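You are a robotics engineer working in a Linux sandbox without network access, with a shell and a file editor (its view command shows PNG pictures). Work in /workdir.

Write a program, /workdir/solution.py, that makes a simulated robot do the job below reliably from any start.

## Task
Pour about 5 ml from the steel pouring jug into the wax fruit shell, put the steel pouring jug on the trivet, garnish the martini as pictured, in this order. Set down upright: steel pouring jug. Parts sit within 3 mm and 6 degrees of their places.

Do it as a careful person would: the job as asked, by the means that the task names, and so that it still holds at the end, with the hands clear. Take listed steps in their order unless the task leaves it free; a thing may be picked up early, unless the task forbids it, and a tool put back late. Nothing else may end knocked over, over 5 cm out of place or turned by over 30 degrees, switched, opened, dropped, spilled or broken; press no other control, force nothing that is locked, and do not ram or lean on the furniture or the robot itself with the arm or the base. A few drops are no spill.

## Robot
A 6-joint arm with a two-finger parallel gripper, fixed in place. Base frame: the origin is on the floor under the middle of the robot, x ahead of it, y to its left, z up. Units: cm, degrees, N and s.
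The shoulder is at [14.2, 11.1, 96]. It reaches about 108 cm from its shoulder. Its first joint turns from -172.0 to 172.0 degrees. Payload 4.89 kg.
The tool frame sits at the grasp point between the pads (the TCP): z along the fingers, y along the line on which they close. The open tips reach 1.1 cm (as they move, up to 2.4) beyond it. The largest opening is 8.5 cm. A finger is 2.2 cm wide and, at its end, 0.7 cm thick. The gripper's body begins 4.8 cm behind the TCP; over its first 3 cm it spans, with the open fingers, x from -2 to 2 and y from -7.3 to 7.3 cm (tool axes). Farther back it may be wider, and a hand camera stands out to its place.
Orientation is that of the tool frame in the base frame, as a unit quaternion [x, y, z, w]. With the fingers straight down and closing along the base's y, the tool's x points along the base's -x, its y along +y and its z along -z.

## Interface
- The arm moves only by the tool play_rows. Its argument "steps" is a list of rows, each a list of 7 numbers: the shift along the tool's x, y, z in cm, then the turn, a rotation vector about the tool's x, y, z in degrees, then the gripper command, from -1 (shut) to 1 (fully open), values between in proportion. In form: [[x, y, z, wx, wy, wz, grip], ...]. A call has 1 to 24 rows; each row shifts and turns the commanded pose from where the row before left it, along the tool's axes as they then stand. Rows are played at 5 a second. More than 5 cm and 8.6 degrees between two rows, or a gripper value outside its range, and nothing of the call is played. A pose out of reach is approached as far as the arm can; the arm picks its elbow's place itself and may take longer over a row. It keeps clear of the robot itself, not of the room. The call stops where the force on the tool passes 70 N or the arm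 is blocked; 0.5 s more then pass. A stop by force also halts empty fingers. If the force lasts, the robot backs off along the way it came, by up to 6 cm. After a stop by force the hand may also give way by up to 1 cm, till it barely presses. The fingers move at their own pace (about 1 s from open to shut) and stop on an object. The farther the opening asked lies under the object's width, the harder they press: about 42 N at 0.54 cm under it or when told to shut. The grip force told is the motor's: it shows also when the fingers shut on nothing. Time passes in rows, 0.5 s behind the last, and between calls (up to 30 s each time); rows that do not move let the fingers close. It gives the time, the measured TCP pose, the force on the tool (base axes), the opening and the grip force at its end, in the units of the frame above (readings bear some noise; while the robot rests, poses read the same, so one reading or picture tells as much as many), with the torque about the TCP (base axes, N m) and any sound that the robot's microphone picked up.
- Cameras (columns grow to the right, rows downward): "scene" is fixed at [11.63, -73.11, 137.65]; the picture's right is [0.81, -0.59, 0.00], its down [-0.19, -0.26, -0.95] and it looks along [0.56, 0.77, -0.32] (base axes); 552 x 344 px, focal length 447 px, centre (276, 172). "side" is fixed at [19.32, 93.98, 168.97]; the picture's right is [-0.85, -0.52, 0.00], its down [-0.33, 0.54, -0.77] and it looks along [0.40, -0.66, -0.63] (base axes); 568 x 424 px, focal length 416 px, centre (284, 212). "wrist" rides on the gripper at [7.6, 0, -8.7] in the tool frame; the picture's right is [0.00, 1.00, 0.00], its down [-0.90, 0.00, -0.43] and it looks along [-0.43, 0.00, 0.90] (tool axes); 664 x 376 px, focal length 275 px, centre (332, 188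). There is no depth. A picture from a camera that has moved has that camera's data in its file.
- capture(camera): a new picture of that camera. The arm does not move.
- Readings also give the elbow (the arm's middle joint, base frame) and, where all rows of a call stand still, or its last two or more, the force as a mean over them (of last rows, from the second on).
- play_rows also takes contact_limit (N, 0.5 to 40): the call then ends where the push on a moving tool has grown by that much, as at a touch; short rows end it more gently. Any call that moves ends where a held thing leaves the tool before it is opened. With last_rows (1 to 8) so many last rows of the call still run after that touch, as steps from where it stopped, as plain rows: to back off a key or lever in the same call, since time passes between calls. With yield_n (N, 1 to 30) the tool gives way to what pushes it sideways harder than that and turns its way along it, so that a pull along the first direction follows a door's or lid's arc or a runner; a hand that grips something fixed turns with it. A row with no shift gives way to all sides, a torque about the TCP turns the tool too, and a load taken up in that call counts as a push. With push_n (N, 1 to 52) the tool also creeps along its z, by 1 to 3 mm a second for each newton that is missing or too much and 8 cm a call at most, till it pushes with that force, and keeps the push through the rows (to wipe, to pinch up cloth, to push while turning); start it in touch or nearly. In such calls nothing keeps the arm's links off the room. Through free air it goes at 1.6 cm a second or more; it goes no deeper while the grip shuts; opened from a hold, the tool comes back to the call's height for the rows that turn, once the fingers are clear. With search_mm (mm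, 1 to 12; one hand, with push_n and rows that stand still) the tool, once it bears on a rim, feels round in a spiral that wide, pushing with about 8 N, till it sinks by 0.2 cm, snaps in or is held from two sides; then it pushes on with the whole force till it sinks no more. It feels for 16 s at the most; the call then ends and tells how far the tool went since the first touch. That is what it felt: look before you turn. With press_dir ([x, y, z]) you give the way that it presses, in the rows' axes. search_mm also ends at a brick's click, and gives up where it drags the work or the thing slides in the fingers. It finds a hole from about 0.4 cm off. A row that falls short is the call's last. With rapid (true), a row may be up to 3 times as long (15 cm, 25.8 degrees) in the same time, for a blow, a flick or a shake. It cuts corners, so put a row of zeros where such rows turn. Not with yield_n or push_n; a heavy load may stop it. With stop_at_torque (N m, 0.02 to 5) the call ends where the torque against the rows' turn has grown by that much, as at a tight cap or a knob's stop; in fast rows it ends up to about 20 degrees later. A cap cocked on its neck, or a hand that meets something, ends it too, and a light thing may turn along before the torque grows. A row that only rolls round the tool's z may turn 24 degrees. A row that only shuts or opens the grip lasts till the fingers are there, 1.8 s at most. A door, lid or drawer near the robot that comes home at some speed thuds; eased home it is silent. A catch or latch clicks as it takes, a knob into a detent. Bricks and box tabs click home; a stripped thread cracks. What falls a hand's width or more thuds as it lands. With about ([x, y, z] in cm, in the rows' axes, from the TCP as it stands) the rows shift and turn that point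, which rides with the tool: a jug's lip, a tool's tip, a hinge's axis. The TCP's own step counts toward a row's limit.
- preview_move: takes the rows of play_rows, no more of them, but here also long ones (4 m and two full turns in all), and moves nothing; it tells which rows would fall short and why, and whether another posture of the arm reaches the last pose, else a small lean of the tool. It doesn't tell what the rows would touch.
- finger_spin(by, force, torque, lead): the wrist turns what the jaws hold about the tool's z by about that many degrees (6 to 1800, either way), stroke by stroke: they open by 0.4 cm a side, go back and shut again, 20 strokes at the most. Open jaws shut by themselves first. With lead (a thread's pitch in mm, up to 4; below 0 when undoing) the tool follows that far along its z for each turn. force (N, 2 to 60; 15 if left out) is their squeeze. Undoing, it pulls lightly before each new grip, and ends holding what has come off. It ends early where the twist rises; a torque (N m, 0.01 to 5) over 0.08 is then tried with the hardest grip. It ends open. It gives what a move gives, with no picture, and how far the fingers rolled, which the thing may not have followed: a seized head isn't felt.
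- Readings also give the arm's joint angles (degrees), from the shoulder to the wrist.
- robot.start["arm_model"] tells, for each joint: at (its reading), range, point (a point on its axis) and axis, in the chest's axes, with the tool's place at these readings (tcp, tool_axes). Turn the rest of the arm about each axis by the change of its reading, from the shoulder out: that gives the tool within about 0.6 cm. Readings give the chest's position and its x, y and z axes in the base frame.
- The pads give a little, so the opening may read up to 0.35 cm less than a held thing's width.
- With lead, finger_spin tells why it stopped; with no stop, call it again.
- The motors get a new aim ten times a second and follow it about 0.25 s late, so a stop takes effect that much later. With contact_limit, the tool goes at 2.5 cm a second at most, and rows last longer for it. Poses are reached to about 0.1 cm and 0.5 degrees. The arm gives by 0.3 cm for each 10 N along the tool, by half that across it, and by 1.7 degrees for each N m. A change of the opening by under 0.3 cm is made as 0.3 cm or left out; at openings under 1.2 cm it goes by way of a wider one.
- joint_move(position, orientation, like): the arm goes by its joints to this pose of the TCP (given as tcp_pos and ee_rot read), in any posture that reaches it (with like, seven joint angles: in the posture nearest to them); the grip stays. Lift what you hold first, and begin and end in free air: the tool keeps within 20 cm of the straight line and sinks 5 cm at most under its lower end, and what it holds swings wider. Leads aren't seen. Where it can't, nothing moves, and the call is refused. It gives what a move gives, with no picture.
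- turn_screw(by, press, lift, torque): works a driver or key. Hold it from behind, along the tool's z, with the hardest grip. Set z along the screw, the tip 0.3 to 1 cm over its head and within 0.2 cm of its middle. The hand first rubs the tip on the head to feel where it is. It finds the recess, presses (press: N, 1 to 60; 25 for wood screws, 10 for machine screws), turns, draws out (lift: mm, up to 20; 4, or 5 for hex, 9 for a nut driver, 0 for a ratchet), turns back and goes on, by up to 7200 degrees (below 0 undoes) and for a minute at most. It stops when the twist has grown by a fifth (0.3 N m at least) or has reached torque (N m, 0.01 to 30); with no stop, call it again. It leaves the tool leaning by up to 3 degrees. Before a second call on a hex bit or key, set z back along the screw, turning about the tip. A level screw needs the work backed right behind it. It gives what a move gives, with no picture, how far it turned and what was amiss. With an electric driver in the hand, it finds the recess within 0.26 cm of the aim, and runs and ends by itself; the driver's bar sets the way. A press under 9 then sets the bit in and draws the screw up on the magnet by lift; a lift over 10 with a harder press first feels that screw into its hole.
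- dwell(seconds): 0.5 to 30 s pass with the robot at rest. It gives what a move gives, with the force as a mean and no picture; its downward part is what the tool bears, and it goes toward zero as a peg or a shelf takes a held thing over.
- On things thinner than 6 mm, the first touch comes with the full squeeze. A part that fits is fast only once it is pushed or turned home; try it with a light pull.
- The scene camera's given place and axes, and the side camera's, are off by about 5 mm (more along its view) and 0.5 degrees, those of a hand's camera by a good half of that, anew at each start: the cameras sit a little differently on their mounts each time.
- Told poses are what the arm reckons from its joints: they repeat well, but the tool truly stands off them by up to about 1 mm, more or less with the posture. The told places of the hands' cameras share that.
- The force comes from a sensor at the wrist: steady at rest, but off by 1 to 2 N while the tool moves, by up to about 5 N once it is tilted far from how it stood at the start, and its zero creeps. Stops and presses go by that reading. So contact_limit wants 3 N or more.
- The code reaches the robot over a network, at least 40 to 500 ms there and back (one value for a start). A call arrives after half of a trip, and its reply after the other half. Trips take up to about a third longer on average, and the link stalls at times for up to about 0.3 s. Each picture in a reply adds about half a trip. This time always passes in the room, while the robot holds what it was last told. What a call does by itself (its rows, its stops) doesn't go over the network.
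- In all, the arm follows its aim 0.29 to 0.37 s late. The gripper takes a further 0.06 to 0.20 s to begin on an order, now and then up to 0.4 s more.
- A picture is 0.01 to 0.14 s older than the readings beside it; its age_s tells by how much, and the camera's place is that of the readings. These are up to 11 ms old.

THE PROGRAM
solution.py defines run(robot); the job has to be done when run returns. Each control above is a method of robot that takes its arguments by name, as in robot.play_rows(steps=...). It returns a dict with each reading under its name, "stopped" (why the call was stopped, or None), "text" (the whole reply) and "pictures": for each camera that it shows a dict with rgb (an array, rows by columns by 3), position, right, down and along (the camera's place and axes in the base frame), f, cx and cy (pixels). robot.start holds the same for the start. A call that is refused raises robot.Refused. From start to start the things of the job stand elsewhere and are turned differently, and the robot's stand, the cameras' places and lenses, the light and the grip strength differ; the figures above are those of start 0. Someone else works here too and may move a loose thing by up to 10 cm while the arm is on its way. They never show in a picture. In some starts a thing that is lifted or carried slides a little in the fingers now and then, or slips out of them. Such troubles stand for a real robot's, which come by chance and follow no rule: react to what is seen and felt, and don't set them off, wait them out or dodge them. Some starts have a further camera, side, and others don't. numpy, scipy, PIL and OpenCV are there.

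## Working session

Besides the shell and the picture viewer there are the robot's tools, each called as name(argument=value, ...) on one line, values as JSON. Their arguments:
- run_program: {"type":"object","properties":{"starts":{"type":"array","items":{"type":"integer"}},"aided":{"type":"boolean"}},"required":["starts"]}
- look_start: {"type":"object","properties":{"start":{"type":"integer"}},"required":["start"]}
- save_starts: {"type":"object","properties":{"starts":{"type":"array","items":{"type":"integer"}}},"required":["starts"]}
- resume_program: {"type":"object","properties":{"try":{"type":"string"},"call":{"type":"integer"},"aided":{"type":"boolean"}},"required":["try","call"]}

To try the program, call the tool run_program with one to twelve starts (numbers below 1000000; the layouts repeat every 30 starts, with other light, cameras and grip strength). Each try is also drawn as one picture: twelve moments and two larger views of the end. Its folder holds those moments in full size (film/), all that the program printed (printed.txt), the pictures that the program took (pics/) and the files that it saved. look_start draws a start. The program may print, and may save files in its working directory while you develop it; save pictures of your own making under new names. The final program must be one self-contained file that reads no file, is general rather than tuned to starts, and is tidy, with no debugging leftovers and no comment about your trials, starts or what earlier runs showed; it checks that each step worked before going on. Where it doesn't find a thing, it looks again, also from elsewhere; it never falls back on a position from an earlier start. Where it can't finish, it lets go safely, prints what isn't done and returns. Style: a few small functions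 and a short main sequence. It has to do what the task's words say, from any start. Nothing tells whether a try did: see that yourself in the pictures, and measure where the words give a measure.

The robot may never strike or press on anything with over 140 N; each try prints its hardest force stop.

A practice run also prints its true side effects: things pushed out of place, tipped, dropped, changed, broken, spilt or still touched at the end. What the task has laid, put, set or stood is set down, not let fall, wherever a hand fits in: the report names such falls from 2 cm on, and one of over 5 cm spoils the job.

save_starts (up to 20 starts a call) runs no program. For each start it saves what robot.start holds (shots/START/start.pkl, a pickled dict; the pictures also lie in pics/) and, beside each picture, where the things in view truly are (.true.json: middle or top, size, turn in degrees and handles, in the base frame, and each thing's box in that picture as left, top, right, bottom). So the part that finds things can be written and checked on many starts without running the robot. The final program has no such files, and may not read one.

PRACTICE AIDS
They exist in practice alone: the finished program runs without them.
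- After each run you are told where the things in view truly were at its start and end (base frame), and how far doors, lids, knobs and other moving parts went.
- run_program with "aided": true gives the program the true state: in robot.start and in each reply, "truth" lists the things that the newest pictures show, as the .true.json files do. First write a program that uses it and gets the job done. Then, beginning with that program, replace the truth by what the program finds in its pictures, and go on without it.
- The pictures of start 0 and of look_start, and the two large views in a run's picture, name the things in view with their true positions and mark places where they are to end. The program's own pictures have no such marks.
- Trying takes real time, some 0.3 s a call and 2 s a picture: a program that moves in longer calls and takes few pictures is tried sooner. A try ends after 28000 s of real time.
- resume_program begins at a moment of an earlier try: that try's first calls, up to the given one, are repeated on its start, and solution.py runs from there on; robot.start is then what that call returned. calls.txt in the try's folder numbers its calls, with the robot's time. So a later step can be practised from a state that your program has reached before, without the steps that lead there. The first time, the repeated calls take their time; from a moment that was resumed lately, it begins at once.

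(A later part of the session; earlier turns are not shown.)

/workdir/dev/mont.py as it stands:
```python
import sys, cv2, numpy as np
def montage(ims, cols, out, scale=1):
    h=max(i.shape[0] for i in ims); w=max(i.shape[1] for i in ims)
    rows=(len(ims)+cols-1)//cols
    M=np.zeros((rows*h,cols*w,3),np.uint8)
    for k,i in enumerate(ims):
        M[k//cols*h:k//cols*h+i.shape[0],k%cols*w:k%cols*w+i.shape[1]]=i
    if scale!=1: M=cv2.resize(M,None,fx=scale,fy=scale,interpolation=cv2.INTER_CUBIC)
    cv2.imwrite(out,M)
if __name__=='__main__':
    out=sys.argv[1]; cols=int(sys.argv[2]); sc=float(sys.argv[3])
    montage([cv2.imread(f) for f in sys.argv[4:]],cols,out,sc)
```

```bash
cd /workdir && cat src/25_vision.py src/30_things.py
```

```text
# ---------------------------------------------------------------- pictures and outline fitting

MOUNT = pose((7.62, 0, -8.64), np.array([[0, 1, 0], [-.9028, 0, -.4301], [-.4301, 0, .9028]]).T)
SHADES = dict(dark=(-.33, -.33, -.33), light=(.33, .33, .33), pale=(-.6, .1, .9), pink=(.7, -1.2, .5), green=(-.9, 1.3, -.4),
              yellow=(.5, .5, -1), red=(.9, -.9, 0), brown=(.1, -.9, .3), steel=(-1., -.2, .7), violet=(.3, -1.5, 1.2))


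def sample(image, uv):
    """Interpolated picture values at pixel places of any shape."""
    flat = uv.reshape(-1, 2).astype(np.float32)
    padded = np.vstack([flat, np.zeros((512 - len(flat) % 512, 2), np.float32)]).reshape(-1, 512, 2)
    values = cv2.remap(image, padded, None, cv2.INTER_LINEAR, borderMode=cv2.BORDER_REPLICATE)
    return values.reshape(-1, *image.shape[2:])[:len(flat)].reshape(uv.shape[:-1] + image.shape[2:])


def told_tool(picture):
    """The tool pose that goes with a wrist picture."""
    axes = np.array([picture["right"], picture["down"], picture["along"]]).T
    return pose(picture["position"], Rotation.from_matrix(axes).as_matrix()) @ inv(MOUNT)


def finger_pieces(opening):
    """Convex pieces that cover the fingers in a wrist picture."""
    tip, y = tip_reach(opening), opening / 2
    pad = block((-1.12, 1.12), (y, y + .75), (tip - 3.8, tip))
    back = np.vstack([block((-.8, .8), (y + .7, y + 1.3), (tip - 4, tip - .6)), block((-1, 1), (y, y + 2.4), (tip - 5, tip - 3.8))])
    link = np.vstack([block((-2, 2), (y + .2, y + 2.9), (tip - 5.5, tip - 3.7)), block((-2, 2), (y * .4, y * .5 + 5.2), (-7.4, -6))])
    body = block((-2, 2), (-4, 4), (-7.4, -4.8))
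    return [piece * [1, side, 1] for piece in (pad, back, link) for side in (1, -1)] + [body]


class View:
    """A wrist picture, the pose of the tool that took it and the mask of what the hand leaves free."""

    def __init__(self, picture, tool, opening, mount):
        self.tool, self.f, self.centre = tool, picture["f"], np.array([picture["cx"], picture["cy"]]) - .5
        self.log, self.shades = np.log(picture["rgb"].astype(np.float32) + 12), {}
        self.remount(mount)
        self.free = np.pad(np.ones(np.subtract(self.log.shape[:2], 6), np.float32), 3)
        self.free = self.behind(tool, finger_pieces(opening)).free

    def remount(self, mount):
        self.mount, self.camera = mount, self.tool @ mount

    def behind(self, T, pieces):
        """The same view without what some convex pieces hide."""
        view, cover = copy.copy(self), np.zeros_like(self.free)
        for piece in pieces:
            cv2.fillConvexPoly(cover, cv2.convexHull(self.project(apply(T, piece)).round().astype(np.int32)), 1)
        view.free = self.free * (1 - cv2.dilate(cover, np.ones((5, 5))))
        return view

    def project(self, points, camera=None):
        q = apply(inv(self.camera if camera is None else camera), points)
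        return q[..., :2] / np.maximum(q[..., 2:], .5) * self.f + self.centre

    def shade(self, name, blur=.7):
        key = name.strip("±"), blur
        if key not in self.shades:
            self.shades[key] = cv2.GaussianBlur(self.log @ np.float32(SHADES[key[0]]), None, blur)
        return self.shades[key]


def outline(view, T, pieces, spacing):
    """Points (in the thing's frame), outward picture normals and pixels along the outline of a union of convex pieces."""
    hulls, points, normals, owners = [], [], [], []
    for k, piece in enumerate(pieces):
        uv = view.project(apply(T, piece)).astype(np.float32)
        order = cv2.convexHull(uv, returnPoints=False)[:, 0]
        order = np.r_[order, order[0]]
        sides = np.diff(uv[order], axis=0)
        run = np.r_[0, np.cumsum(np.linalg.norm(sides, axis=1))]
        at = np.linspace(0, run[-1], int(np.clip(run[-1] / spacing, 8, 300)), endpoint=False) + 1e-3
        side_normals = unit(sides[:, ::-1] * [1, -1])
        hulls.append((side_normals, np.sum(side_normals * uv[order[:-1]], 1)))
        points.append(np.array([np.interp(at, run, c) for c in piece[order].T]).T)
        normals.append(side_normals[np.searchsorted(run, at).clip(1, len(sides)) - 1])
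        owners.append(np.full(len(at), k))
    points, normals, owners = map(np.concatenate, (points, normals, owners))
    uv = view.project(apply(T, points))
    shown = sample(view.free, uv) > .9
    for k, (side_normals, offsets) in enumerate(hulls):
        shown &= (owners == k) | ((uv @ side_normals.T - offsets).max(1) > .3)
    return points[shown], normals[shown], uv[shown]


def edges(view, T, looks, spacing=2.5):
    """For each look (shade, pieces) of a thing that shows: its number, its shade and its outline."""
    found = [(k, shade, *outline(view, T, pieces, spacing)) for k, (shade, pieces) in enumerate(looks)]
    return [edge for edge in found if len(edge[2]) > 2]


def edge_offsets(view, shade, normals, uv, reach):
    """How far along each normal the nearest strong edge lies, and how clear it is (0 to 1)."""
    steps = np.arange(-reach - 1, reach + 1.01, .5)
    places = uv[:, None] + steps[:, None] * normals[:, None]
    profile = ndimage.uniform_filter1d(sample(view.shade(shade), places), 3, axis=0, mode="nearest")
    drop = (profile[:, :-4] - profile[:, 4:]) * (sample(view.free, places[:, 2:-2]) > .9)
    drop, steps = abs(drop) if "±" in shade else drop, steps[2:-2]
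    best = (drop * np.exp(-.5 * (steps / reach) ** 2))[:, 1:-1].argmax(1) + 1
    left, peak, right = (drop[np.arange(len(uv)), best + k] for k in (-1, 0, 1))
    fine = .25 * (right - left) / np.maximum(2 * peak - left - right, 1e-6)
    return steps[best] + fine.clip(-.5, .5), np.clip(peak / .12 - .15, 0, 1) * (abs(fine) < .5)


def motion(project):
    """Pixel motion per unit of each of the six pose steps."""
    return (np.stack([project(D) for D in SMALL_STEPS], -1) - project(np.eye(4))[..., None]) * 1e2


SMALL_STEPS = [nudge(step) for step in np.eye(6) * 1e-2]


def refine(looks, T, views, slack, reaches=(5, 4, 3, 2, 2), mount_slack=None):
    """Fit a thing's pose to the edges in the views; slack is how far it may move along and about its own axes.

    With mount_slack the views' camera may move on the hand, too. Gives the pose and the share of the outline on edges."""
    start, mount, swell = T, views[0].mount, np.eye(len(looks))
    prior = 1 / np.maximum(np.r_[slack, mount_slack or [0] * 6, [.15] * len(looks)], 1e-4) ** 2
    for reach in reaches:
        rows, found = [], []
        for view in views:
            for k, shade, points, normals, uv in edges(view, T, looks):
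                by_thing = motion(lambda D: view.project(apply(T @ D, points)))
                by_mount = motion(lambda D: view.project(apply(T, points), view.tool @ D @ view.mount)) if mount_slack else 0 * by_thing
                rows.append(np.c_[np.einsum("nk,nkj->nj", normals, np.dstack([by_thing, by_mount])), swell[[k] * len(uv)]])
                found.append(edge_offsets(view, shade, normals, uv, reach))
        if not rows:
            return start, 0.
        rows, (offsets, clear) = np.vstack(rows), np.hstack(found)
        so_far = np.r_[step_of(inv(start) @ T), step_of(views[0].mount @ inv(mount)), [0] * len(looks)]
        step = np.zeros(len(prior))
        for scale in reach * np.array([.7, .5, .4, .35, .35]):
            weights = clear / (1 + ((offsets - rows @ step) / scale) ** 2) ** 2
            step = np.linalg.solve(rows.T * weights @ rows + np.diag(prior), rows.T @ (weights * offsets) - prior * so_far)
        T = T @ nudge(step[:6])
        for view in views if mount_slack else ():
            view.remount(nudge(step[6:12]) @ view.mount)
    return T, np.mean(clear * (abs(offsets - rows @ step) < 1.2))


def scan(looks, poses, views, offsets, blur, keep):
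    """Score each pose at each world offset by the edges along its outline. Gives the best few poses."""
    results = []
    for T in poses:
        total, count = np.zeros(len(offsets)), 20
        for view in views:
            for _, shade, points, normals, _ in edges(view, T, looks, 3 * blur):
                uv = view.project(apply(T, points) + offsets[:, None])
                drop = sample(view.shade(shade, blur), uv - blur * normals) - sample(view.shade(shade, blur), uv + blur * normals)
                drop = abs(drop) if "±" in shade else drop
                total, count = total + (np.tanh(drop / .15) * sample(view.free, uv)).sum(1), count + len(points)
        results.append((total.max() / count, pose(offsets[total.argmax()]) @ T))
    return [T for _, T in sorted(results, key=lambda result: -result[0])[:keep]]


def lattice(reach, step, axes=(X, Y)):
    """Offsets within a reach along some axes."""
    steps = np.array(list(itertools.product(np.arange(-(reach // step), reach // step + 1) * step, repeat=len(axes))))
    return steps[np.linalg.norm(steps, axis=1) <= reach] @ np.array(axes)


def mount_by_pads(view):
    """The camera's place on the hand, from where it sees the open pads."""
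    face = np.array([[x * side, 4.29, z] for x, z in ((1.12, -2.7), (1.12, .7), (.79, 1.11)) for side in (1, -1)])
    pad = np.vstack([face, face + [0, .11, 0]])
    looks, bare = [("dark", [pad, pad * [1, -1, 1]])], copy.copy(view)
    bare.free = np.float32(np.indices(view.free.shape)[0] < view.project(apply(view.tool, [1.1, 4.3, -2.1]))[1])
    guess = scan(looks, [view.tool], [bare], lattice(1.1, .15, (X, Y, Z)), 2, 1)[0]
    return inv(refine(looks, guess, [bare], [.3, .3, .3, 0, 0, 0])[0]) @ view.tool @ view.mount


# ---------------------------------------------------------------- the things, each in a frame at the middle of its foot

class Thing:
    """Looks are (shade, convex pieces) pairs; grips are (cost, tool pose, width); slack is how freely it rests."""

    def __init__(self, name, looks, solids, middle, grips=(), slack=(.3, .3, .1, .5, .5, 5)):
        self.name, self.looks, self.solids, self.middle = name, looks, solids, np.array(middle, float)
        self.grips, self.slack, self.pose = list(grips), list(slack), None

    def centre(self):
        return apply(self.pose, self.middle)


def grips(point, width, azimuths, leans, depth=0., ideal=0.):
    """Ways to hold a thing with the finger tips a depth beyond a point; a positive lean raises the camera."""
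    return [(abs(lean - ideal) / 40, pose(point) @ turn(Z, azimuth) @ FINGERS_DOWN @ turn(Y, lean) @ shift(z=depth - tip_reach(width)), width)
            for azimuth in azimuths for lean in leans]


def petals(count, foot, reach, top):
    t = ring(1, n=14)
    along = (1 + t[:, 0]) / 2
    petal = np.c_[.1 + (reach - .1) * along, .54 * t[:, 1], foot + (top - foot) * along]
    return [apply(turn(Z, 360 / count * k), petal) for k in range(count)]


def swirl_lobes():
    profile = (1.53, 0), (1.7, .3), (1.66, .85), (1.18, 1.38), (.3, 2), (0, 2), (0, 0)
    lobe = np.array([apply(turn(Z, angle - 13 * z), [radius * share, 0, z])
                     for radius, z in profile for angle, share in ((-22.5, .83), (-8, .96), (0, 1), (8, .96), (22.5, .83))])
    return [apply(turn(Z, 45 * k), lobe) for k in range(8)]


def rounded_plate(half_x, half_y, radius, z):
    corner = ring(radius, z, n=24)
    return corner + np.sign(corner[:, :2].round(6)) @ [[half_x - radius, 0, 0], [0, half_y - radius, 0]]


ALL_ROUND = range(0, 360, 15)
LIP = np.array([6.05, 0, 15.5])
BOARD_TOP, MARTINI_TOP, TRIVET_TOP = 1.8, 15.9, 1.8

jug = Thing("steel pouring jug",
            [("steel", [np.vstack([ring(5.2, 15.5), LIP + [0, .25, 0], LIP - [0, .25, 0]])]),
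             ("±steel", [np.array([[x, y, z] for x, z in ((-5.6, 13.8), (-7.4, 14.25), (-8.9, 13)) for y in (-1.2, 1.2)])])],
            [cone(5.2, 5.2, 0, 15.5), cone(.5, 1.5, 12.5, 15.5, (4.6, 0)), slab(2.3, 1.2, 3.2, 14.3, (-7.4, 0))], (0, 0, 15.5),
            grips((-9.3, 0, 11.3), 2.4, [180], (68, 74, 80), 1.6, 76), (.3, .3, .1, .1, .1, 5))
shell = Thing("wax fruit shell", [("pale", [lathe((1.4, 0), (1.88, .7), (2.1, 1.5), (2.1, 2.05))]), ("dark", [ring(1.41, 2.08)])],
              [cone(1.7, 2.2, 0, 2.1)], (0, 0, 2), grips((0, 0, 1.5), 4.2, ALL_ROUND, (0, -15, 15), .7), (.3, .3, .1, .1, .1, 0))
trivet = Thing("trivet", [("steel", [ring(9, TRIVET_TOP - .3)])], [cone(9, 9, 0, TRIVET_TOP)], (0, 0, TRIVET_TOP), slack=(.5, .5, .1, 0, 0, 0))
board = Thing("serving board",
              [("±brown", [rounded_plate(12, 7, 1.5, BOARD_TOP)]), ("dark", [ring(3.88, BOARD_TOP - .03, (-6, 1))]),
               ("dark", [ring(1.92, BOARD_TOP - .03, (6, 3))]), ("dark", [ring(.24, BOARD_TOP - .03, (.9, -4.1), 16)]),
               ("dark", [block((4.97, 10.23), (-4.41, -3.99), [BOARD_TOP - .03])])],
              [slab(12, 7, 0, BOARD_TOP)], (0, 0, BOARD_TOP), slack=(.3, .3, .1, 0, 0, 2))
martini = Thing("martini candle",
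                [("light", [ring(4.5, MARTINI_TOP)]), ("dark", [block((-2.88, -2.12), (-2.47, .47), [MARTINI_TOP - .04])]),
                 ("dark", [ring(.38, MARTINI_TOP - .04, (-1.2, 2.8), 16)]), ("±dark", [ring(1.6, MARTINI_TOP - .04, (2.4, 0))]),
                 ("yellow", [lathe((.5, 9), (1.9, 11), (2.9, 12.5), (3.55, 13.7))])],
                [cone(3.7, 3.7, 0, .4), cone(.4, .4, 0, 9), cone(.7, 3.7, 8.7, 13.5), cone(3.7, 4.85, 13.5, 16.4), cone(.1, .1, 16, 17.1)],
                (0, 0, 14), grips((0, 0, 5.4), .76, ALL_ROUND, (-62, -68, -75, 70, 80, 90, -90), 1.5, -68))
shot = Thing("shot glass candle", [("pink", [lathe((1.79, .82), (2.08, 5.7))]), ("green", [lathe((.11, 5.7), (.11, 8.4), n=8)])],
             [cone(1.85, 2.15, 0, 5.75), cone(.1, .1, 5.7, 8.4)], (0, 0, 4),
             grips((0, 0, 4.6), 4.2, ALL_ROUND, (0, -20, 20, -45, 45, -60, 60), 1.1), (.3, .3, .1, .3, .3, 0))
swirl = Thing("wax cream swirl", [("pale", swirl_lobes()), ("dark", [ring(.17, 1.92, n=12)])], [cone(1.6, 1.6, 0, .9), cone(1.6, .3, .9, 2)],
              (0, 0, 1), grips((0, 0, .6), 3.2, range(-8, 352, 45), (0, -15, 15), .35))
blossom = Thing("wax jasmine blossom",
                [("pale", petals(6, 2.7, 1.86, 3.45) + petals(5, 2.85, 1.27, 4.03)), ("green", [lathe((.1, 0), (.16, .12), (.16, 2.55), n=12)]),
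                 ("yellow", [lathe((.37, 3.15), (.18, 3.6), n=12)])],
                [cone(.17, .17, 0, 2.6), cone(.4, 1.8, 2.6, 3.4), cone(1.8, 1.3, 3.4, 4)], (0, 0, 3),
                grips((0, 0, 3.4), 3.3, range(0, 360, 30), (-45, -30, -15, 0, 15, 30, 45), .8, -30), (.3, .3, .1, 3, 3, 8))
sign = Thing("name sign", [("steel", [block((-2.5, 2.5), (-.15, .15), (0, 4))])], [slab(2.5, .15, 0, 4)], (0, 0, 2.5),
             grips((0, 0, 2.8), .3, (0, 180), (0, -15, 15, -30, 30), .7), (.3, .3, .1, 2, .3, 5))
lime = Thing("wax lime slice", [("green", [apply(shift(z=1.7) @ turn(X, 90), lathe((1.68, -.2), (1.68, .2), (1.45, -.36), (1.45, .36)))])],
             [slab(1.7, .3, 0, 3.4)], (0, 0, 2), grips((0, 0, 2.3), .6, (0, 180), (0, -15, 15, -30, 30), .6), (.3, .3, .1, 2, 0, 5))
straw = Thing("striped wax straw", [("violet", [lathe((.29, 0), (.29, 8), n=12)]), ("red", [lathe((.29, 7.3), (.29, 8), n=12)])],
              [cone(.3, .3, 0, 8)], (0, 0, 5), grips((0, 0, 6.2), .6, ALL_ROUND, (0, -20, 20, -40, 40), 1.4), (.3, .3, .1, 2, 2, 0))
garnish_board = Thing("garnish board", [], [slab(12, 12, 0, 1.4)], (0, 0, 1.4))
leaflet = Thing("leaflet", [], [slab(6, 24, -3, 27, (6, 0))], (0, 0, 13))
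surroundings = Thing("surroundings", [], [slab(40, 20, 0, 14, (0, -35)), slab(10, 20, 0, 24, (24, -15)), slab(10, 99, 0, 80, (38, 50)),
                                          slab(50, 20, 0, 30, (0, 150))], (0, 0, 0))
THINGS = [jug, shell, trivet, board, martini, shot, swirl, blossom, sign, lime, straw, garnish_board, leaflet, surroundings]


def space(*without, extra=()):
    return Space([(thing.pose, thing.solids) for thing in THINGS if thing.pose is not None and thing not in without] + list(extra))
```

```bash
cd /workdir && cat src/40_hand.py dev/spy.py dev/e4.py dev/util.py dev/show.py
```

```text
# ---------------------------------------------------------------- moving and looking

class Trouble(Exception):
    """A step did not work."""


class Arm:
    """The robot, with what it holds (held) and that thing's pose in the tool frame (hold)."""

    def __init__(self, robot):
        self.robot, self.asked, self.mount, self.held, self.hold = robot, FULL_OPEN, MOUNT, None, None
        self.note(robot.start)
        self.aim = self.tool
        self.picture_offset = pose((self.tool - told_tool(robot.start["pictures"]["wrist"]))[:3, 3])

    def note(self, reading):
        self.reading, self.opening = reading, float(np.clip(reading["opening"], 0, FULL_OPEN))
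        self.tool = pose(reading["tcp_pos"], Rotation.from_quat(reading["ee_rot"]).as_matrix())

    def play(self, path, **options):
        """Follow a list of poses. Tells whether the arm came through without a stop."""
        for part in (path[i:i + 24] for i in range(0, len(path), 24)):
            rows = [[*map(float, step_of(inv(a) @ b)), self.asked / FULL_OPEN * 2 - 1] for a, b in zip([self.aim] + part, part)]
            self.note(self.robot.play_rows(steps=rows, **options))
            lag = step_of(inv(part[-1]) @ self.tool)
            self.aim = self.tool if self.reading["stopped"] else part[-1] @ nudge(lag / 4 / max(1, np.linalg.norm(lag[:3])))
            if self.reading["stopped"]:
                return False
        return True

    def move(self, T, pace=1., **options):
        return self.play(line(self.aim, T, pace, eased=True), **options)

    def grip(self, opening):
        self.asked = float(np.clip(opening, 0, FULL_OPEN))
        self.play([self.aim])

    def look(self):
        picture = self.robot.capture(camera="wrist")["pictures"]["wrist"]
        return View(picture, self.picture_offset @ told_tool(picture), self.opening, self.mount)

    def load(self):
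        return carried(self.hold, skin(self.held.solids)) if self.held else np.zeros((0, 4))

    def travel(self, T, pace=1.):
        """Go to a pose by a way that is clear."""
        legs = route(self.aim, T, self.opening, self.load(), space(self.held), pace)
        if legs is None:
            raise Trouble("no clear way for the arm")
        if not all(self.play(part) for part in (legs if self.held else [sum(legs, [])])):
            raise Trouble(f"the arm was stopped: {self.reading['stopped']}")


def detours(A, B):
    """Lists of poses to pass between A and B, the plain ones first."""
    def away(T, back, height):
        T = T @ shift(z=-back)
        return shift(z=max(0, height - T[2, 3])) @ T
    yield []
    for height, back in itertools.product((0, 101, 106, 112, 118, 125), (0, 5, 11)):
        yield [away(A, back, height), away(B, back, height)]
    dice = np.random.default_rng(0)
    for _ in range(150):
        middle = pose(dice.uniform((36, -15, 112), (60, 55, 130))) @ turn(Z, dice.uniform(-140, 140)) @ FINGERS_DOWN
        a, b = (away(T, dice.uniform(0, 12), dice.uniform(95, 122)) for T in (A, B))
        yield [a, pose(middle[:3, 3], (a if dice.random() < .5 else b)[:3, :3]), b]


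def route(A, B, opening, load, obstacles, pace):
    """Legs (lists of poses) of a clear way from A to B, or None."""
    ends = [obstacles.room(T, opening, load) - .15 for T in (A, B)]

    def clear(T):
        need = min(1.2, *(end + np.linalg.norm((T - P)[:3, 3]) / 12 for end, P in zip(ends, (A, B))))
        return obstacles.room(T, opening, load) > max(need, -5)

    @functools.cache
    def leg(ends_as_bytes):
        a, b = np.frombuffer(ends_as_bytes).reshape(2, 4, 4)
        for extra_turn in (0, 360) if apart(a, b)[1] > 60 else (0,):
            if all(map(clear, line(a, b, .6, extra_turn)[::-1])):
                return line(a, b, pace, extra_turn, eased=len(load) > 0) if apart(a, b).max() > .01 else []

    for between in detours(A, B):
        if all(map(clear, between)):
            legs = list(itertools.takewhile(lambda found: found is not None,
                                            (leg(np.array(pair).tobytes()) for pair in itertools.pairwise([A, *between, B]))))
            if len(legs) == len(between) + 1:
                return legs


def viewpoints(arm, centre, distance, bearings=((-26, -7), (0, -21), (26, -7))):
    """Clear tool poses of one orientation that show a point at the given places in the picture (degrees right and down)."""
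    obstacles, load, rays = space(arm.held), arm.load(), unit(np.c_[np.tan(np.radians(bearings)), np.ones(len(bearings))])
    options = []
    for azimuth, lean, sway, farther in itertools.product(range(0, 360, 30), (0, -20, 20), (0, -20, 20), (0, 3, 7, 12, 20)):
        facing = pose(centre) @ turn(Z, azimuth) @ FINGERS_DOWN @ turn(Y, lean) @ turn(X, sway)
        options.append((apart(arm.aim, facing)[1] / 90 + (abs(lean) + abs(sway)) / 50 + farther / 3, facing, distance + farther))
    for _, facing, reach in sorted(options, key=lambda option: option[0]):
        poses = [facing @ pose(-apply(MOUNT, ray * reach)) for ray in rays]
        if all(obstacles.room(T, arm.opening, load) > 1.2 for T in poses):
            return poses
    raise Trouble("no place to look from")


def views_from(arm, poses):
    views = []
    for T in poses:
        arm.travel(T)
        views.append(arm.look())
    return views

import pickle,time,json
np.set_printoptions(precision=2,suppress=True,linewidth=200)
class Spy:
    def __init__(s,robot):
        s.r=robot; s.start=robot.start; s.Refused=robot.Refused; s.truth={}; s.last=robot.start; s.note(robot.start); s.n=0; s.tag=''; s.calls=0; s.t0=time.time()
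    def note(s,rep):
        for t in rep.get('truth',[]): s.truth[t['name']]=t
    def capture(s,camera):
        rep=s.r.capture(camera=camera); s.note(rep); s.n+=1; s.calls+=1
        arm=getattr(s,'arm',None)
        extra=dict(mount=arm.mount,offset=arm.picture_offset,held=arm.held and arm.held.name,hold=arm.hold,poses={t.name:t.pose for t in THINGS}) if arm else {}
        pickle.dump(dict(rep,tag=s.tag,last={k:v for k,v in s.last.items() if k not in('pictures','truth')},all=s.truth,**extra),open(f'v{s.n:03d}.pkl','wb'))
        return rep
    def __getattr__(s,name):
        def call(**kw):
            s.last=getattr(s.r,name)(**kw); s.note(s.last); s.calls+=1
            return s.last
        return call
def from_truth(spy):
    T=spy.truth
    for th in THINGS:
        t=T.get(th.name)
        if t and 'centre' in t and 'size' in t:
            th.pose=pose(t['centre'])@turn(Z,t['yaw'])@turn(Y,t['tilt'])@shift(z=-t['size'][2]/2)
            if th is jug: th.pose=th.pose@shift(2.15)
            if th is lime: th.pose=th.pose@turn(Z,90)
    c=T['trivet'].get('top') or T['trivet']['centre']
    trivet.pose=surroundings.pose=shift(c[0],c[1],90); leaflet.pose=shift(c[0]-8.5,c[1]+61,90)@turn(Y,24)
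    if sign.pose is not None: garnish_board.pose=sign.pose@shift(-6.5,8.5,-.4)
VAR={62.8:(145,45),62.1:(120,45),66.4:(90,45),51.6:(145,30)}
def run(robot):
    spy=Spy(robot); arm=Arm(spy); spy.arm=arm
    if len(spy.truth)<11: spy.capture('scene')
    from_truth(spy); arm.mount=mount_by_pads(arm.look())
    az,L=VAR[spy.truth[jug.name]['centre'][0]]
    def F(): r=arm.reading; return f"t={r['time_s']} o={r['opening']} g={r['gripper_force']}"
    obs=space(); free=space(jug)
    def at(yaw,th):
        z=max(93.1,90.9+15.5*np.cos(np.radians(th))-.85*np.sin(np.radians(th)))
        return pose([*shell.pose[:2,3],z])@turn(Z,yaw)@shift(-.3)@turn(Y,th)@pose(-LIP)
    opts=[]
    for s in (1,-1):
        G=grips(apply(turn(Z,s*az),[5.1,0,15.5]),.3,[s*(az+90)],[L],2.6)[0][1]; load=carried(inv(G),skin(jug.solids))
        r=min(free.room(jug.pose@G@shift(z=-b),2.4) for b in (0,5))
        for y in range(0,360,15):
            r2=min(free.room(at(y,th)@G,.4,load) for th in (20,45,65,75,88))
            if min(r,r2)>.3: opts.append((apart(jug.pose,at(y,0))[1],y,G,s))
    print([(o[1],o[3]) for o in opts])
    _,yaw,G,s=min(opts,key=lambda o:o[0])
    spy.tag='grasp'; arm.grip(2.4); arm.travel(jug.pose@G@shift(z=-6)); arm.look(); arm.move(jug.pose@G,.5)
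    arm.grip(0); print(F()); arm.held,arm.hold=jug,inv(arm.tool)@jug.pose
    def err(): t=spy.truth[jug.name]; P=arm.tool@arm.hold; return f"tilt {t['tilt']} vs {tilt_of(P):.1f} d={np.array(t['centre'])-apply(P,[-2.15,0,7.75])}"
    arm.move(shift(z=4)@arm.aim,.3); spy.tag='lifted'; arm.look(); print(err(),F())
    H=inv(arm.hold)
    arm.travel(at(yaw,20)@H,.7); arm.play([at(yaw,th)@H for th in np.arange(22,70,2.)]); spy.tag='pour'
    def yellow(v):
        uv=v.project(apply(shell.pose,lattice(1.3,.1)+[0,0,2])); return float(np.mean(sample(v.shade('yellow'),uv)>.5))
    arm.look(); print(err())
    for th in np.r_[71:76:1,76:88:.5]:
        arm.play([at(yaw,th)@H]*3); y=yellow(arm.look()); print(th,'%.2f'%y,err(),F())
        if y>.1: break
    for k in range(4):
        arm.note(spy.dwell(seconds=.5)); y=yellow(arm.look()); print('%.2f'%y,F())
        if y>.6: break
    arm.play([at(yaw,t)@H for t in np.arange(th-3,60,-3)]); arm.look(); print(err()); print(spy.truth[shell.name])
    arm.play([at(yaw,t)@H for t in np.arange(60,-1,-4)]); arm.look(); print(err())
    load=arm.load()
    opts=[trivet.pose@shift(z=1.8)@turn(Z,y)@H for y in range(0,360,15)]
    T=min((T for T in opts if min(free.room(T,2.4),free.room(shift(z=3)@T,2.4,load),free.room(T@shift(z=-6),2.4))>1),key=lambda T:apart(T,arm.aim)[1])
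    arm.travel(shift(z=3)@T,.7); arm.move(shift(z=-.5)@T,.2,contact_limit=5); print(arm.reading['stopped'],arm.tool[2,3]-T[2,3],F())
    arm.grip(2.4); arm.held=None; jug.pose=arm.tool@arm.hold; arm.move(arm.aim@shift(z=-6))
    spy.tag='full'; views_from(arm,viewpoints(arm,shell.centre(),15)); print(spy.truth[shell.name],F(),time.time()-spy.t0)
import sys,pickle,glob,time,json,os
sys.path.insert(0,'/workdir/dev')
from mont import montage
from scipy.spatial.distance import cdist
for _f in sorted(glob.glob('/workdir/src/[1-8]*.py')): exec(open(_f).read())
np.set_printoptions(precision=3,suppress=True,linewidth=200)
def loadv(d,tag=None):
    V=[]
    for f in sorted(glob.glob(f'/workdir/runs/{d}/v*.pkl')):
        r=pickle.load(open(f,'rb')); c=r['pictures']['wrist']
        if tag and r['tag']!=tag: continue
        R=np.array([c['right'],c['down'],c['along']]).T; u,_,vt=np.linalg.svd(R)
        V.append(dict(C=pose(c['position'],u@vt),rgb=c['rgb'],r=r,tag=r['tag'],truth=r.get('all')))
    return V
def prj(C,P):
    q=apply(inv(C),P); return q[...,:2]/q[...,2:]*275+[331.5,187.5]
def ortho(v,T,xr,yr,k,D=np.eye(4)):
    x,y=np.meshgrid(np.arange(*xr,1/k),np.arange(yr[1],yr[0],-1/k))
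    u=prj(v['C']@D,apply(T,np.dstack([x,y,0*x]))).astype(np.float32)
    return cv2.remap(v['rgb'][...,::-1].copy(),u[...,0],u[...,1],cv2.INTER_CUBIC)
def grid(im,xr,yr,k,s=1):
    im=im.copy()
    for x in np.arange(np.ceil(xr[0]),xr[1],s):
        for y in np.arange(np.ceil(yr[0]),yr[1],s):
            cv2.circle(im,(int(round((x-xr[0])*k)),int(round((yr[1]-y)*k))),2 if x%5==0 and y%5==0 else 1,(0,0,255) if x==0 or y==0 else (0,255,0),-1)
    return im
def views_of(d,tag=None,mount=None):
    out=[]
    for v in loadv(d,tag):
        r=v['r']; L=r.get('last') or dict(tcp_pos=(v['C']@inv(MOUNT))[:3,3],opening=8.5); w=View(r['pictures']['wrist'],pose(L['tcp_pos'],told_tool(r['pictures']['wrist'])[:3,:3]),L['opening'],MOUNT if mount is None else mount); w.rgb=v['rgb']; w.truth=v['truth'] or {t['name']:t for t in r.get('truth',[])}; w.tag=v['tag']; out.append(w)
    return out
def vortho(v,T,xr,yr,k):
    x,y=np.meshgrid(np.arange(*xr,1/k),np.arange(yr[1],yr[0],-1/k))
    u=v.project(apply(T,np.dstack([x,y,0*x]))).astype(np.float32)
    return cv2.remap(v.rgb[...,::-1].copy(),u[...,0],u[...,1],cv2.INTER_CUBIC)
def overlay(v,T,looks,size=400,pad=1.25,dots=True):
    P=np.vstack([p for _,ps in looks for p in ps]); u=v.project(apply(T,P)); c=(u.max(0)+u.min(0))/2; k=size/max((u.max(0)-u.min(0)).max()*pad,40)
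    M=np.array([[-k,0,size/2+k*c[0]],[0,-k,size/2+k*c[1]]])
    im=cv2.warpAffine(v.rgb[...,::-1].copy(),M,(size,size),flags=cv2.INTER_CUBIC)
    im=(255*(im/255)**.8).astype(np.uint8)
    if dots:
      for _,sh,p,n,uv in edges(v,T,looks):
        o,cl=edge_offsets(v,sh,n,uv,2)
        for a,b,g in zip(uv,o,cl):
            cv2.circle(im,tuple((16*(M[:,:2]@a+M[:,2])).round().astype(int)),20,(0,255,0) if g>.4 and abs(b)<1 else (0,0,255),-1,cv2.LINE_AA,4)
    return im
def report(looks,T,V):
    for sh,ps in looks:
        A=[];b=[];w=[]
        for v in V:
            for _,s,p,n,uv in edges(v,T,[(sh,ps)]):
                o,cl=edge_offsets(v,s,n,uv,2.5); J=np.einsum('nk,nkj->nj',n,motion(lambda D:v.project(apply(T@D,p)))[...,:3])
                z=apply(inv(v.camera),apply(T,p))[:,2]
                A.append(np.c_[J,275/z]);b.append(o);w.append(cl)
        if not A: continue
        A,b,w=map(np.concatenate,(A,b,w)); x=np.zeros(4)
        for s in (2,1,.7,.5,.5):
            W=w/(1+((b-A@x)/s)**2)**2; x=np.linalg.solve(A.T*W@A+np.eye(4),A.T@(W*b))
        print('   ',sh,'at',ps[0].mean(0).round(2),'shift',x[:3],'grow %.3f'%x[3],'support %.2f'%np.mean(w*(abs(b-A@x)<1)),'rms %.2f'%np.sqrt(np.sum(W*(b-A@x)**2)/W.sum()))
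def rounded(a,b,r,z,c=(0,0)):
    p=ring(r,z,n=24); return p+np.sign(p*[1,1,0]+[1e-6,1e-6,0])*[a-r,b-r,0]+[*c,0]
def fitmodel(make,par,sets,slack,reaches=(6,5,4,3,3,2,2,2),pr=.3,fixed=()):
    """make(**par)->looks; sets: list of [T,views]; optimises par and poses (pieces keep vertex identity)"""
    names=[k for k in par if k not in fixed]; par=dict(par); p0=dict(par); T0=[s[0] for s in sets]
    for reach in reaches:
        L=make(**par); Ld=[make(**{**par,k:par[k]+.01}) for k in names]
        A=[];b=[];w=[]; n=len(names)+6*len(sets)
        for si,(T,V) in enumerate(sets):
            for v in V:
                for li,(sh,ps) in enumerate(L):
                    p,nr,uv=outline(v,T,ps,2.5)
                    if len(p)<3: continue
                    allp=np.vstack(ps); D=cdist(p,allp); idx=np.argsort(D,1)[:,:2]; wd=1/(np.take_along_axis(D,idx,1)+1e-6); wd/=wd.sum(1,keepdims=True)
                    J=np.zeros((len(p),n))
                    for j,l2 in enumerate(Ld):
                        dp=((np.vstack(l2[li][1])-allp)[idx]*wd[...,None]).sum(1)
                        J[:,j]=np.sum(nr*(v.project(apply(T,p+dp))-uv),1)*100
                    J[:,len(names)+6*si:len(names)+6*si+6]=np.einsum('nk,nkj->nj',nr,motion(lambda D:v.project(apply(T@D,p))))
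                    o,cl=edge_offsets(v,sh,nr,uv,reach); A.append(J);b.append(o);w.append(cl)
        A,b,w=map(np.concatenate,(A,b,w)); sl=[slack]*len(sets) if np.ndim(slack)==1 else slack
        prior=1/np.maximum(np.r_[[pr]*len(names),np.ravel(sl)],1e-4)**2
        sofar=np.r_[[par[k]-p0[k] for k in names],np.ravel([step_of(inv(a)@s[0]) for a,s in zip(T0,sets)])]; x=np.zeros(n)
        for s in reach*np.array([.8,.6,.4,.3,.3]):
            W=w/(1+((b-A@x)/s)**2)**2; x=np.linalg.solve(A.T*W@A+np.diag(prior),A.T@(W*b)-prior*sofar)
        for j,k in enumerate(names): par[k]+=x[j]
        for si,s in enumerate(sets): s[0]=s[0]@nudge(x[len(names)+6*si:][:6])
    print({k:round(float(v),3) for k,v in par.items()},'support %.2f'%np.mean(w*(abs(b-A@x)<1)))
    for a,s in zip(T0,sets): print('   ',step_of(inv(a)@s[0]))
    return par
def BOARD_(bx=-6,by=1,br=3.9,sx=6,sy=3,sr=1.93,hx=.9,hy=-4.1,hr=.25,lx=7.6,ly=-4.2,ll=2.63,lw=.21):
    return [('±brown',[rounded(12,7,1.5,1.8)]),('dark',[ring(br,1.8,(bx,by))]),('dark',[ring(sr,1.8,(sx,sy))]),('dark',[ring(hr,1.8,(hx,hy))]),('dark',[block((lx-ll,lx+ll),(ly-lw,ly+lw),[1.8])])]


exec(open('dev/util.py').read())
d=sys.argv[1]; ids=[int(a) for a in sys.argv[2].split(',')]; cols=int(sys.argv[3]); sc=float(sys.argv[4])
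ims=[]
for i in ids:
    r=pickle.load(open(f'runs/{d}/v{i:03d}.pkl','rb')); im=list(r['pictures'].values())[0]['rgb'][...,::-1].copy(); cv2.putText(im,f"{i} {r['tag']}",(5,18),0,.6,(0,0,255),2); ims.append(im)
montage(ims,cols,'dev/m.png',sc)
```

```bash
cd /workdir && cat runs/011_start5/printed.txt | head -60; ls runs/011_start5; python dev/show.py 011_start5 2,3,4,12,18,20,21,22,23,24,25,26 3 0.8
```

```text
[(0, 1), (75, 1), (90, 1), (105, 1), (120, 1), (135, 1), (150, 1), (165, 1), (330, 1), (345, 1), (30, -1), (90, -1), (105, -1), (120, -1), (135, -1), (150, -1), (165, -1), (330, -1)]
t=10.8 o=0.56 g=25.1
tilt 0 vs 0.2 d=[ 0.39  0.02 -0.06] t=12.6 o=0.56 g=25.1
tilt 67 vs 68.2 d=[ 0.36  0.11 -0.48]
71.0 0.00 tilt 70 vs 71.1 d=[ 0.34  0.11 -0.46] t=25.6 o=0.6 g=25.2
72.0 0.00 tilt 70 vs 71.9 d=[ 0.27  0.1  -0.48] t=27.2 o=0.6 g=25.3
73.0 0.00 tilt 71 vs 72.9 d=[ 0.26  0.17 -0.48] t=28.8 o=0.6 g=25.2
74.0 0.00 tilt 72 vs 73.9 d=[ 0.32  0.1  -0.5 ] t=30.4 o=0.6 g=25.2
75.0 0.00 tilt 72 vs 74.9 d=[ 0.33  0.04 -0.58] t=32.0 o=0.6 g=25.4
76.0 0.00 tilt 73 vs 76.1 d=[ 0.39  0.01 -0.72] t=33.7 o=0.6 g=25.2
76.5 0.00 tilt 73 vs 76.5 d=[ 0.45  0.06 -0.72] t=35.3 o=0.6 g=25.0
77.0 0.00 tilt 73 vs 77.0 d=[ 0.41  0.03 -0.8 ] t=36.9 o=0.6 g=25.5
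77.5 0.00 tilt 73 vs 77.4 d=[ 0.39  0.04 -0.85] t=38.5 o=0.6 g=25.5
78.0 0.00 tilt 74 vs 78.3 d=[ 0.38 -0.04 -0.8 ] t=40.1 o=0.6 g=25.5
78.5 0.00 tilt 74 vs 78.5 d=[ 0.38 -0.   -0.79] t=41.7 o=0.6 g=25.3
79.0 0.00 tilt 75 vs 79.0 d=[ 0.42  0.   -0.84] t=43.3 o=0.6 g=24.8
79.5 0.00 tilt 75 vs 79.7 d=[ 0.49 -0.02 -0.98] t=44.9 o=0.64 g=26.0
80.0 0.00 tilt 75 vs 79.8 d=[ 0.51 -0.03 -0.99] t=46.5 o=0.64 g=25.9
80.5 0.00 tilt 75 vs 80.6 d=[ 0.44 -0.03 -1.07] t=48.1 o=0.64 g=25.1
81.0 0.00 tilt 76 vs 80.9 d=[ 0.5  -0.04 -0.98] t=49.7 o=0.64 g=25.3
81.5 0.00 tilt 76 vs 81.6 d=[ 0.45  0.03 -1.01] t=51.4 o=0.64 g=25.6
82.0 0.00 tilt 76 vs 81.8 d=[ 0.43 -0.02 -1.03] t=53.0 o=0.64 g=25.8
82.5 0.00 tilt 77 vs 82.5 d=[ 0.41 -0.03 -1.09] t=54.6 o=0.64 g=25.4
83.0 0.00 tilt 78 vs 83.1 d=[ 0.48  0.06 -0.95] t=56.2 o=0.64 g=25.8
83.5 0.00 tilt 78 vs 83.6 d=[ 0.45 -0.03 -0.97] t=57.8 o=0.64 g=25.6
84.0 0.00 tilt 78 vs 83.8 d=[ 0.42 -0.02 -1.06] t=59.5 o=0.64 g=26.0
84.5 0.00 tilt 79 vs 84.7 d=[ 0.44 -0.01 -1.01] t=61.1 o=0.64 g=25.4
85.0 0.00 tilt 80 vs 84.9 d=[ 0.43 -0.07 -1.02] t=62.8 o=0.64 g=25.6
85.5 0.00 tilt 80 vs 85.4 d=[ 0.42  0.04 -1.04] t=64.4 o=0.64 g=25.3
86.0 0.00 tilt 81 vs 86.1 d=[ 0.36 -0.03 -1.08] t=66.0 o=0.64 g=25.8
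86.5 0.00 tilt 81 vs 86.4 d=[ 0.43  0.04 -1.07] t=67.6 o=0.64 g=25.7
87.0 0.00 tilt 82 vs 87.1 d=[ 0.4   0.04 -1.08] t=69.2 o=0.64 g=25.3
87.5 0.08 tilt 82 vs 87.5 d=[ 0.35  0.01 -1.09] t=70.8 o=0.64 g=25.6
0.02 t=72.2 o=0.64 g=25.6
0.01 t=73.6 o=0.64 g=25.5
0.00 t=74.9 o=0.64 g=25.1
0.04 t=76.3 o=0.64 g=26.2
tilt 57 vs 60.7 d=[ 0.63 -0.02 -0.67]
{'name': 'wax fruit shell', 'centre': [49.6, 14.8, 91.1], 'size': [4.3, 4.3, 2.1], 'yaw': -90.0, 'tilt': 0, 'foot_top_z': [90.0, 92.1]}
tilt 2 vs 0.6 d=[ 0.71  0.27 -0.14]
stopped in row 6: the force on the tool changed by as much as was asked; the commanded pose now lies on the row's line, as far along as the tool got 0.8199999999999932 t=94.2 o=0.52 g=24.4
{'name': 'wax fruit shell', 'centre': [50.8, 14.2, 91.1], 'size': [4.3, 4.3, 2.1], 'yaw': -92.0, 'tilt': 0, 'foot_top_z': [90.0, 92.1]} t=102.3 o=2.4 g=0.0 427.9267580509186
calls.txt
film
film.png
pics
printed.txt
solution.py
v001.pkl
v002.pkl
v003.pkl
v004.pkl
v005.pkl
v006.pkl
v007.pkl
v008.pkl
v009.pkl
v010.pkl
v011.pkl
v012.pkl
v013.pkl
v014.pkl
v015.pkl
v016.pkl
v017.pkl
v018.pkl
v019.pkl
v020.pkl
v021.pkl
v022.pkl
v023.pkl
v024.pkl
v025.pkl
v026.pkl
v027.pkl
v028.pkl
v029.pkl
v030.pkl
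v031.pkl
v032.pkl
v033.pkl
v034.pkl
v035.pkl
v036.pkl
v037.pkl
v038.pkl
v039.pkl
v040.pkl
v041.pkl
v042.pkl
```

View /workdir/start0/pics/000_scene.png

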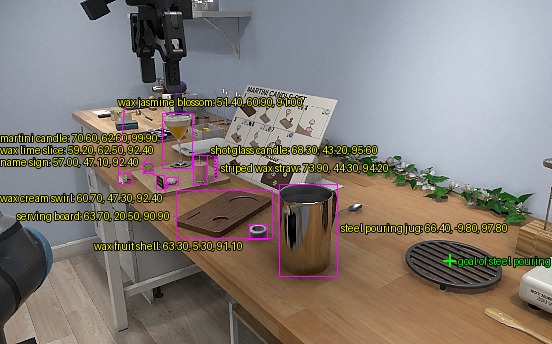

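View /workdir/start0/pics/000_side.png

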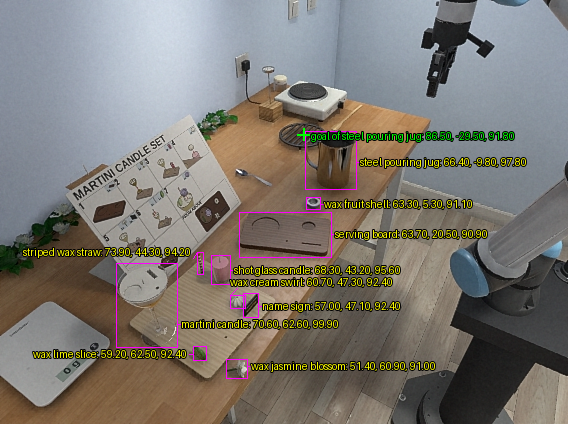

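```bash
cd /workdir && python dev/show.py 011_start5 2,3,4,12,31,32,33,34,35,36,37,38,39,40,41 3 0.85
```

```text
(no output)
```

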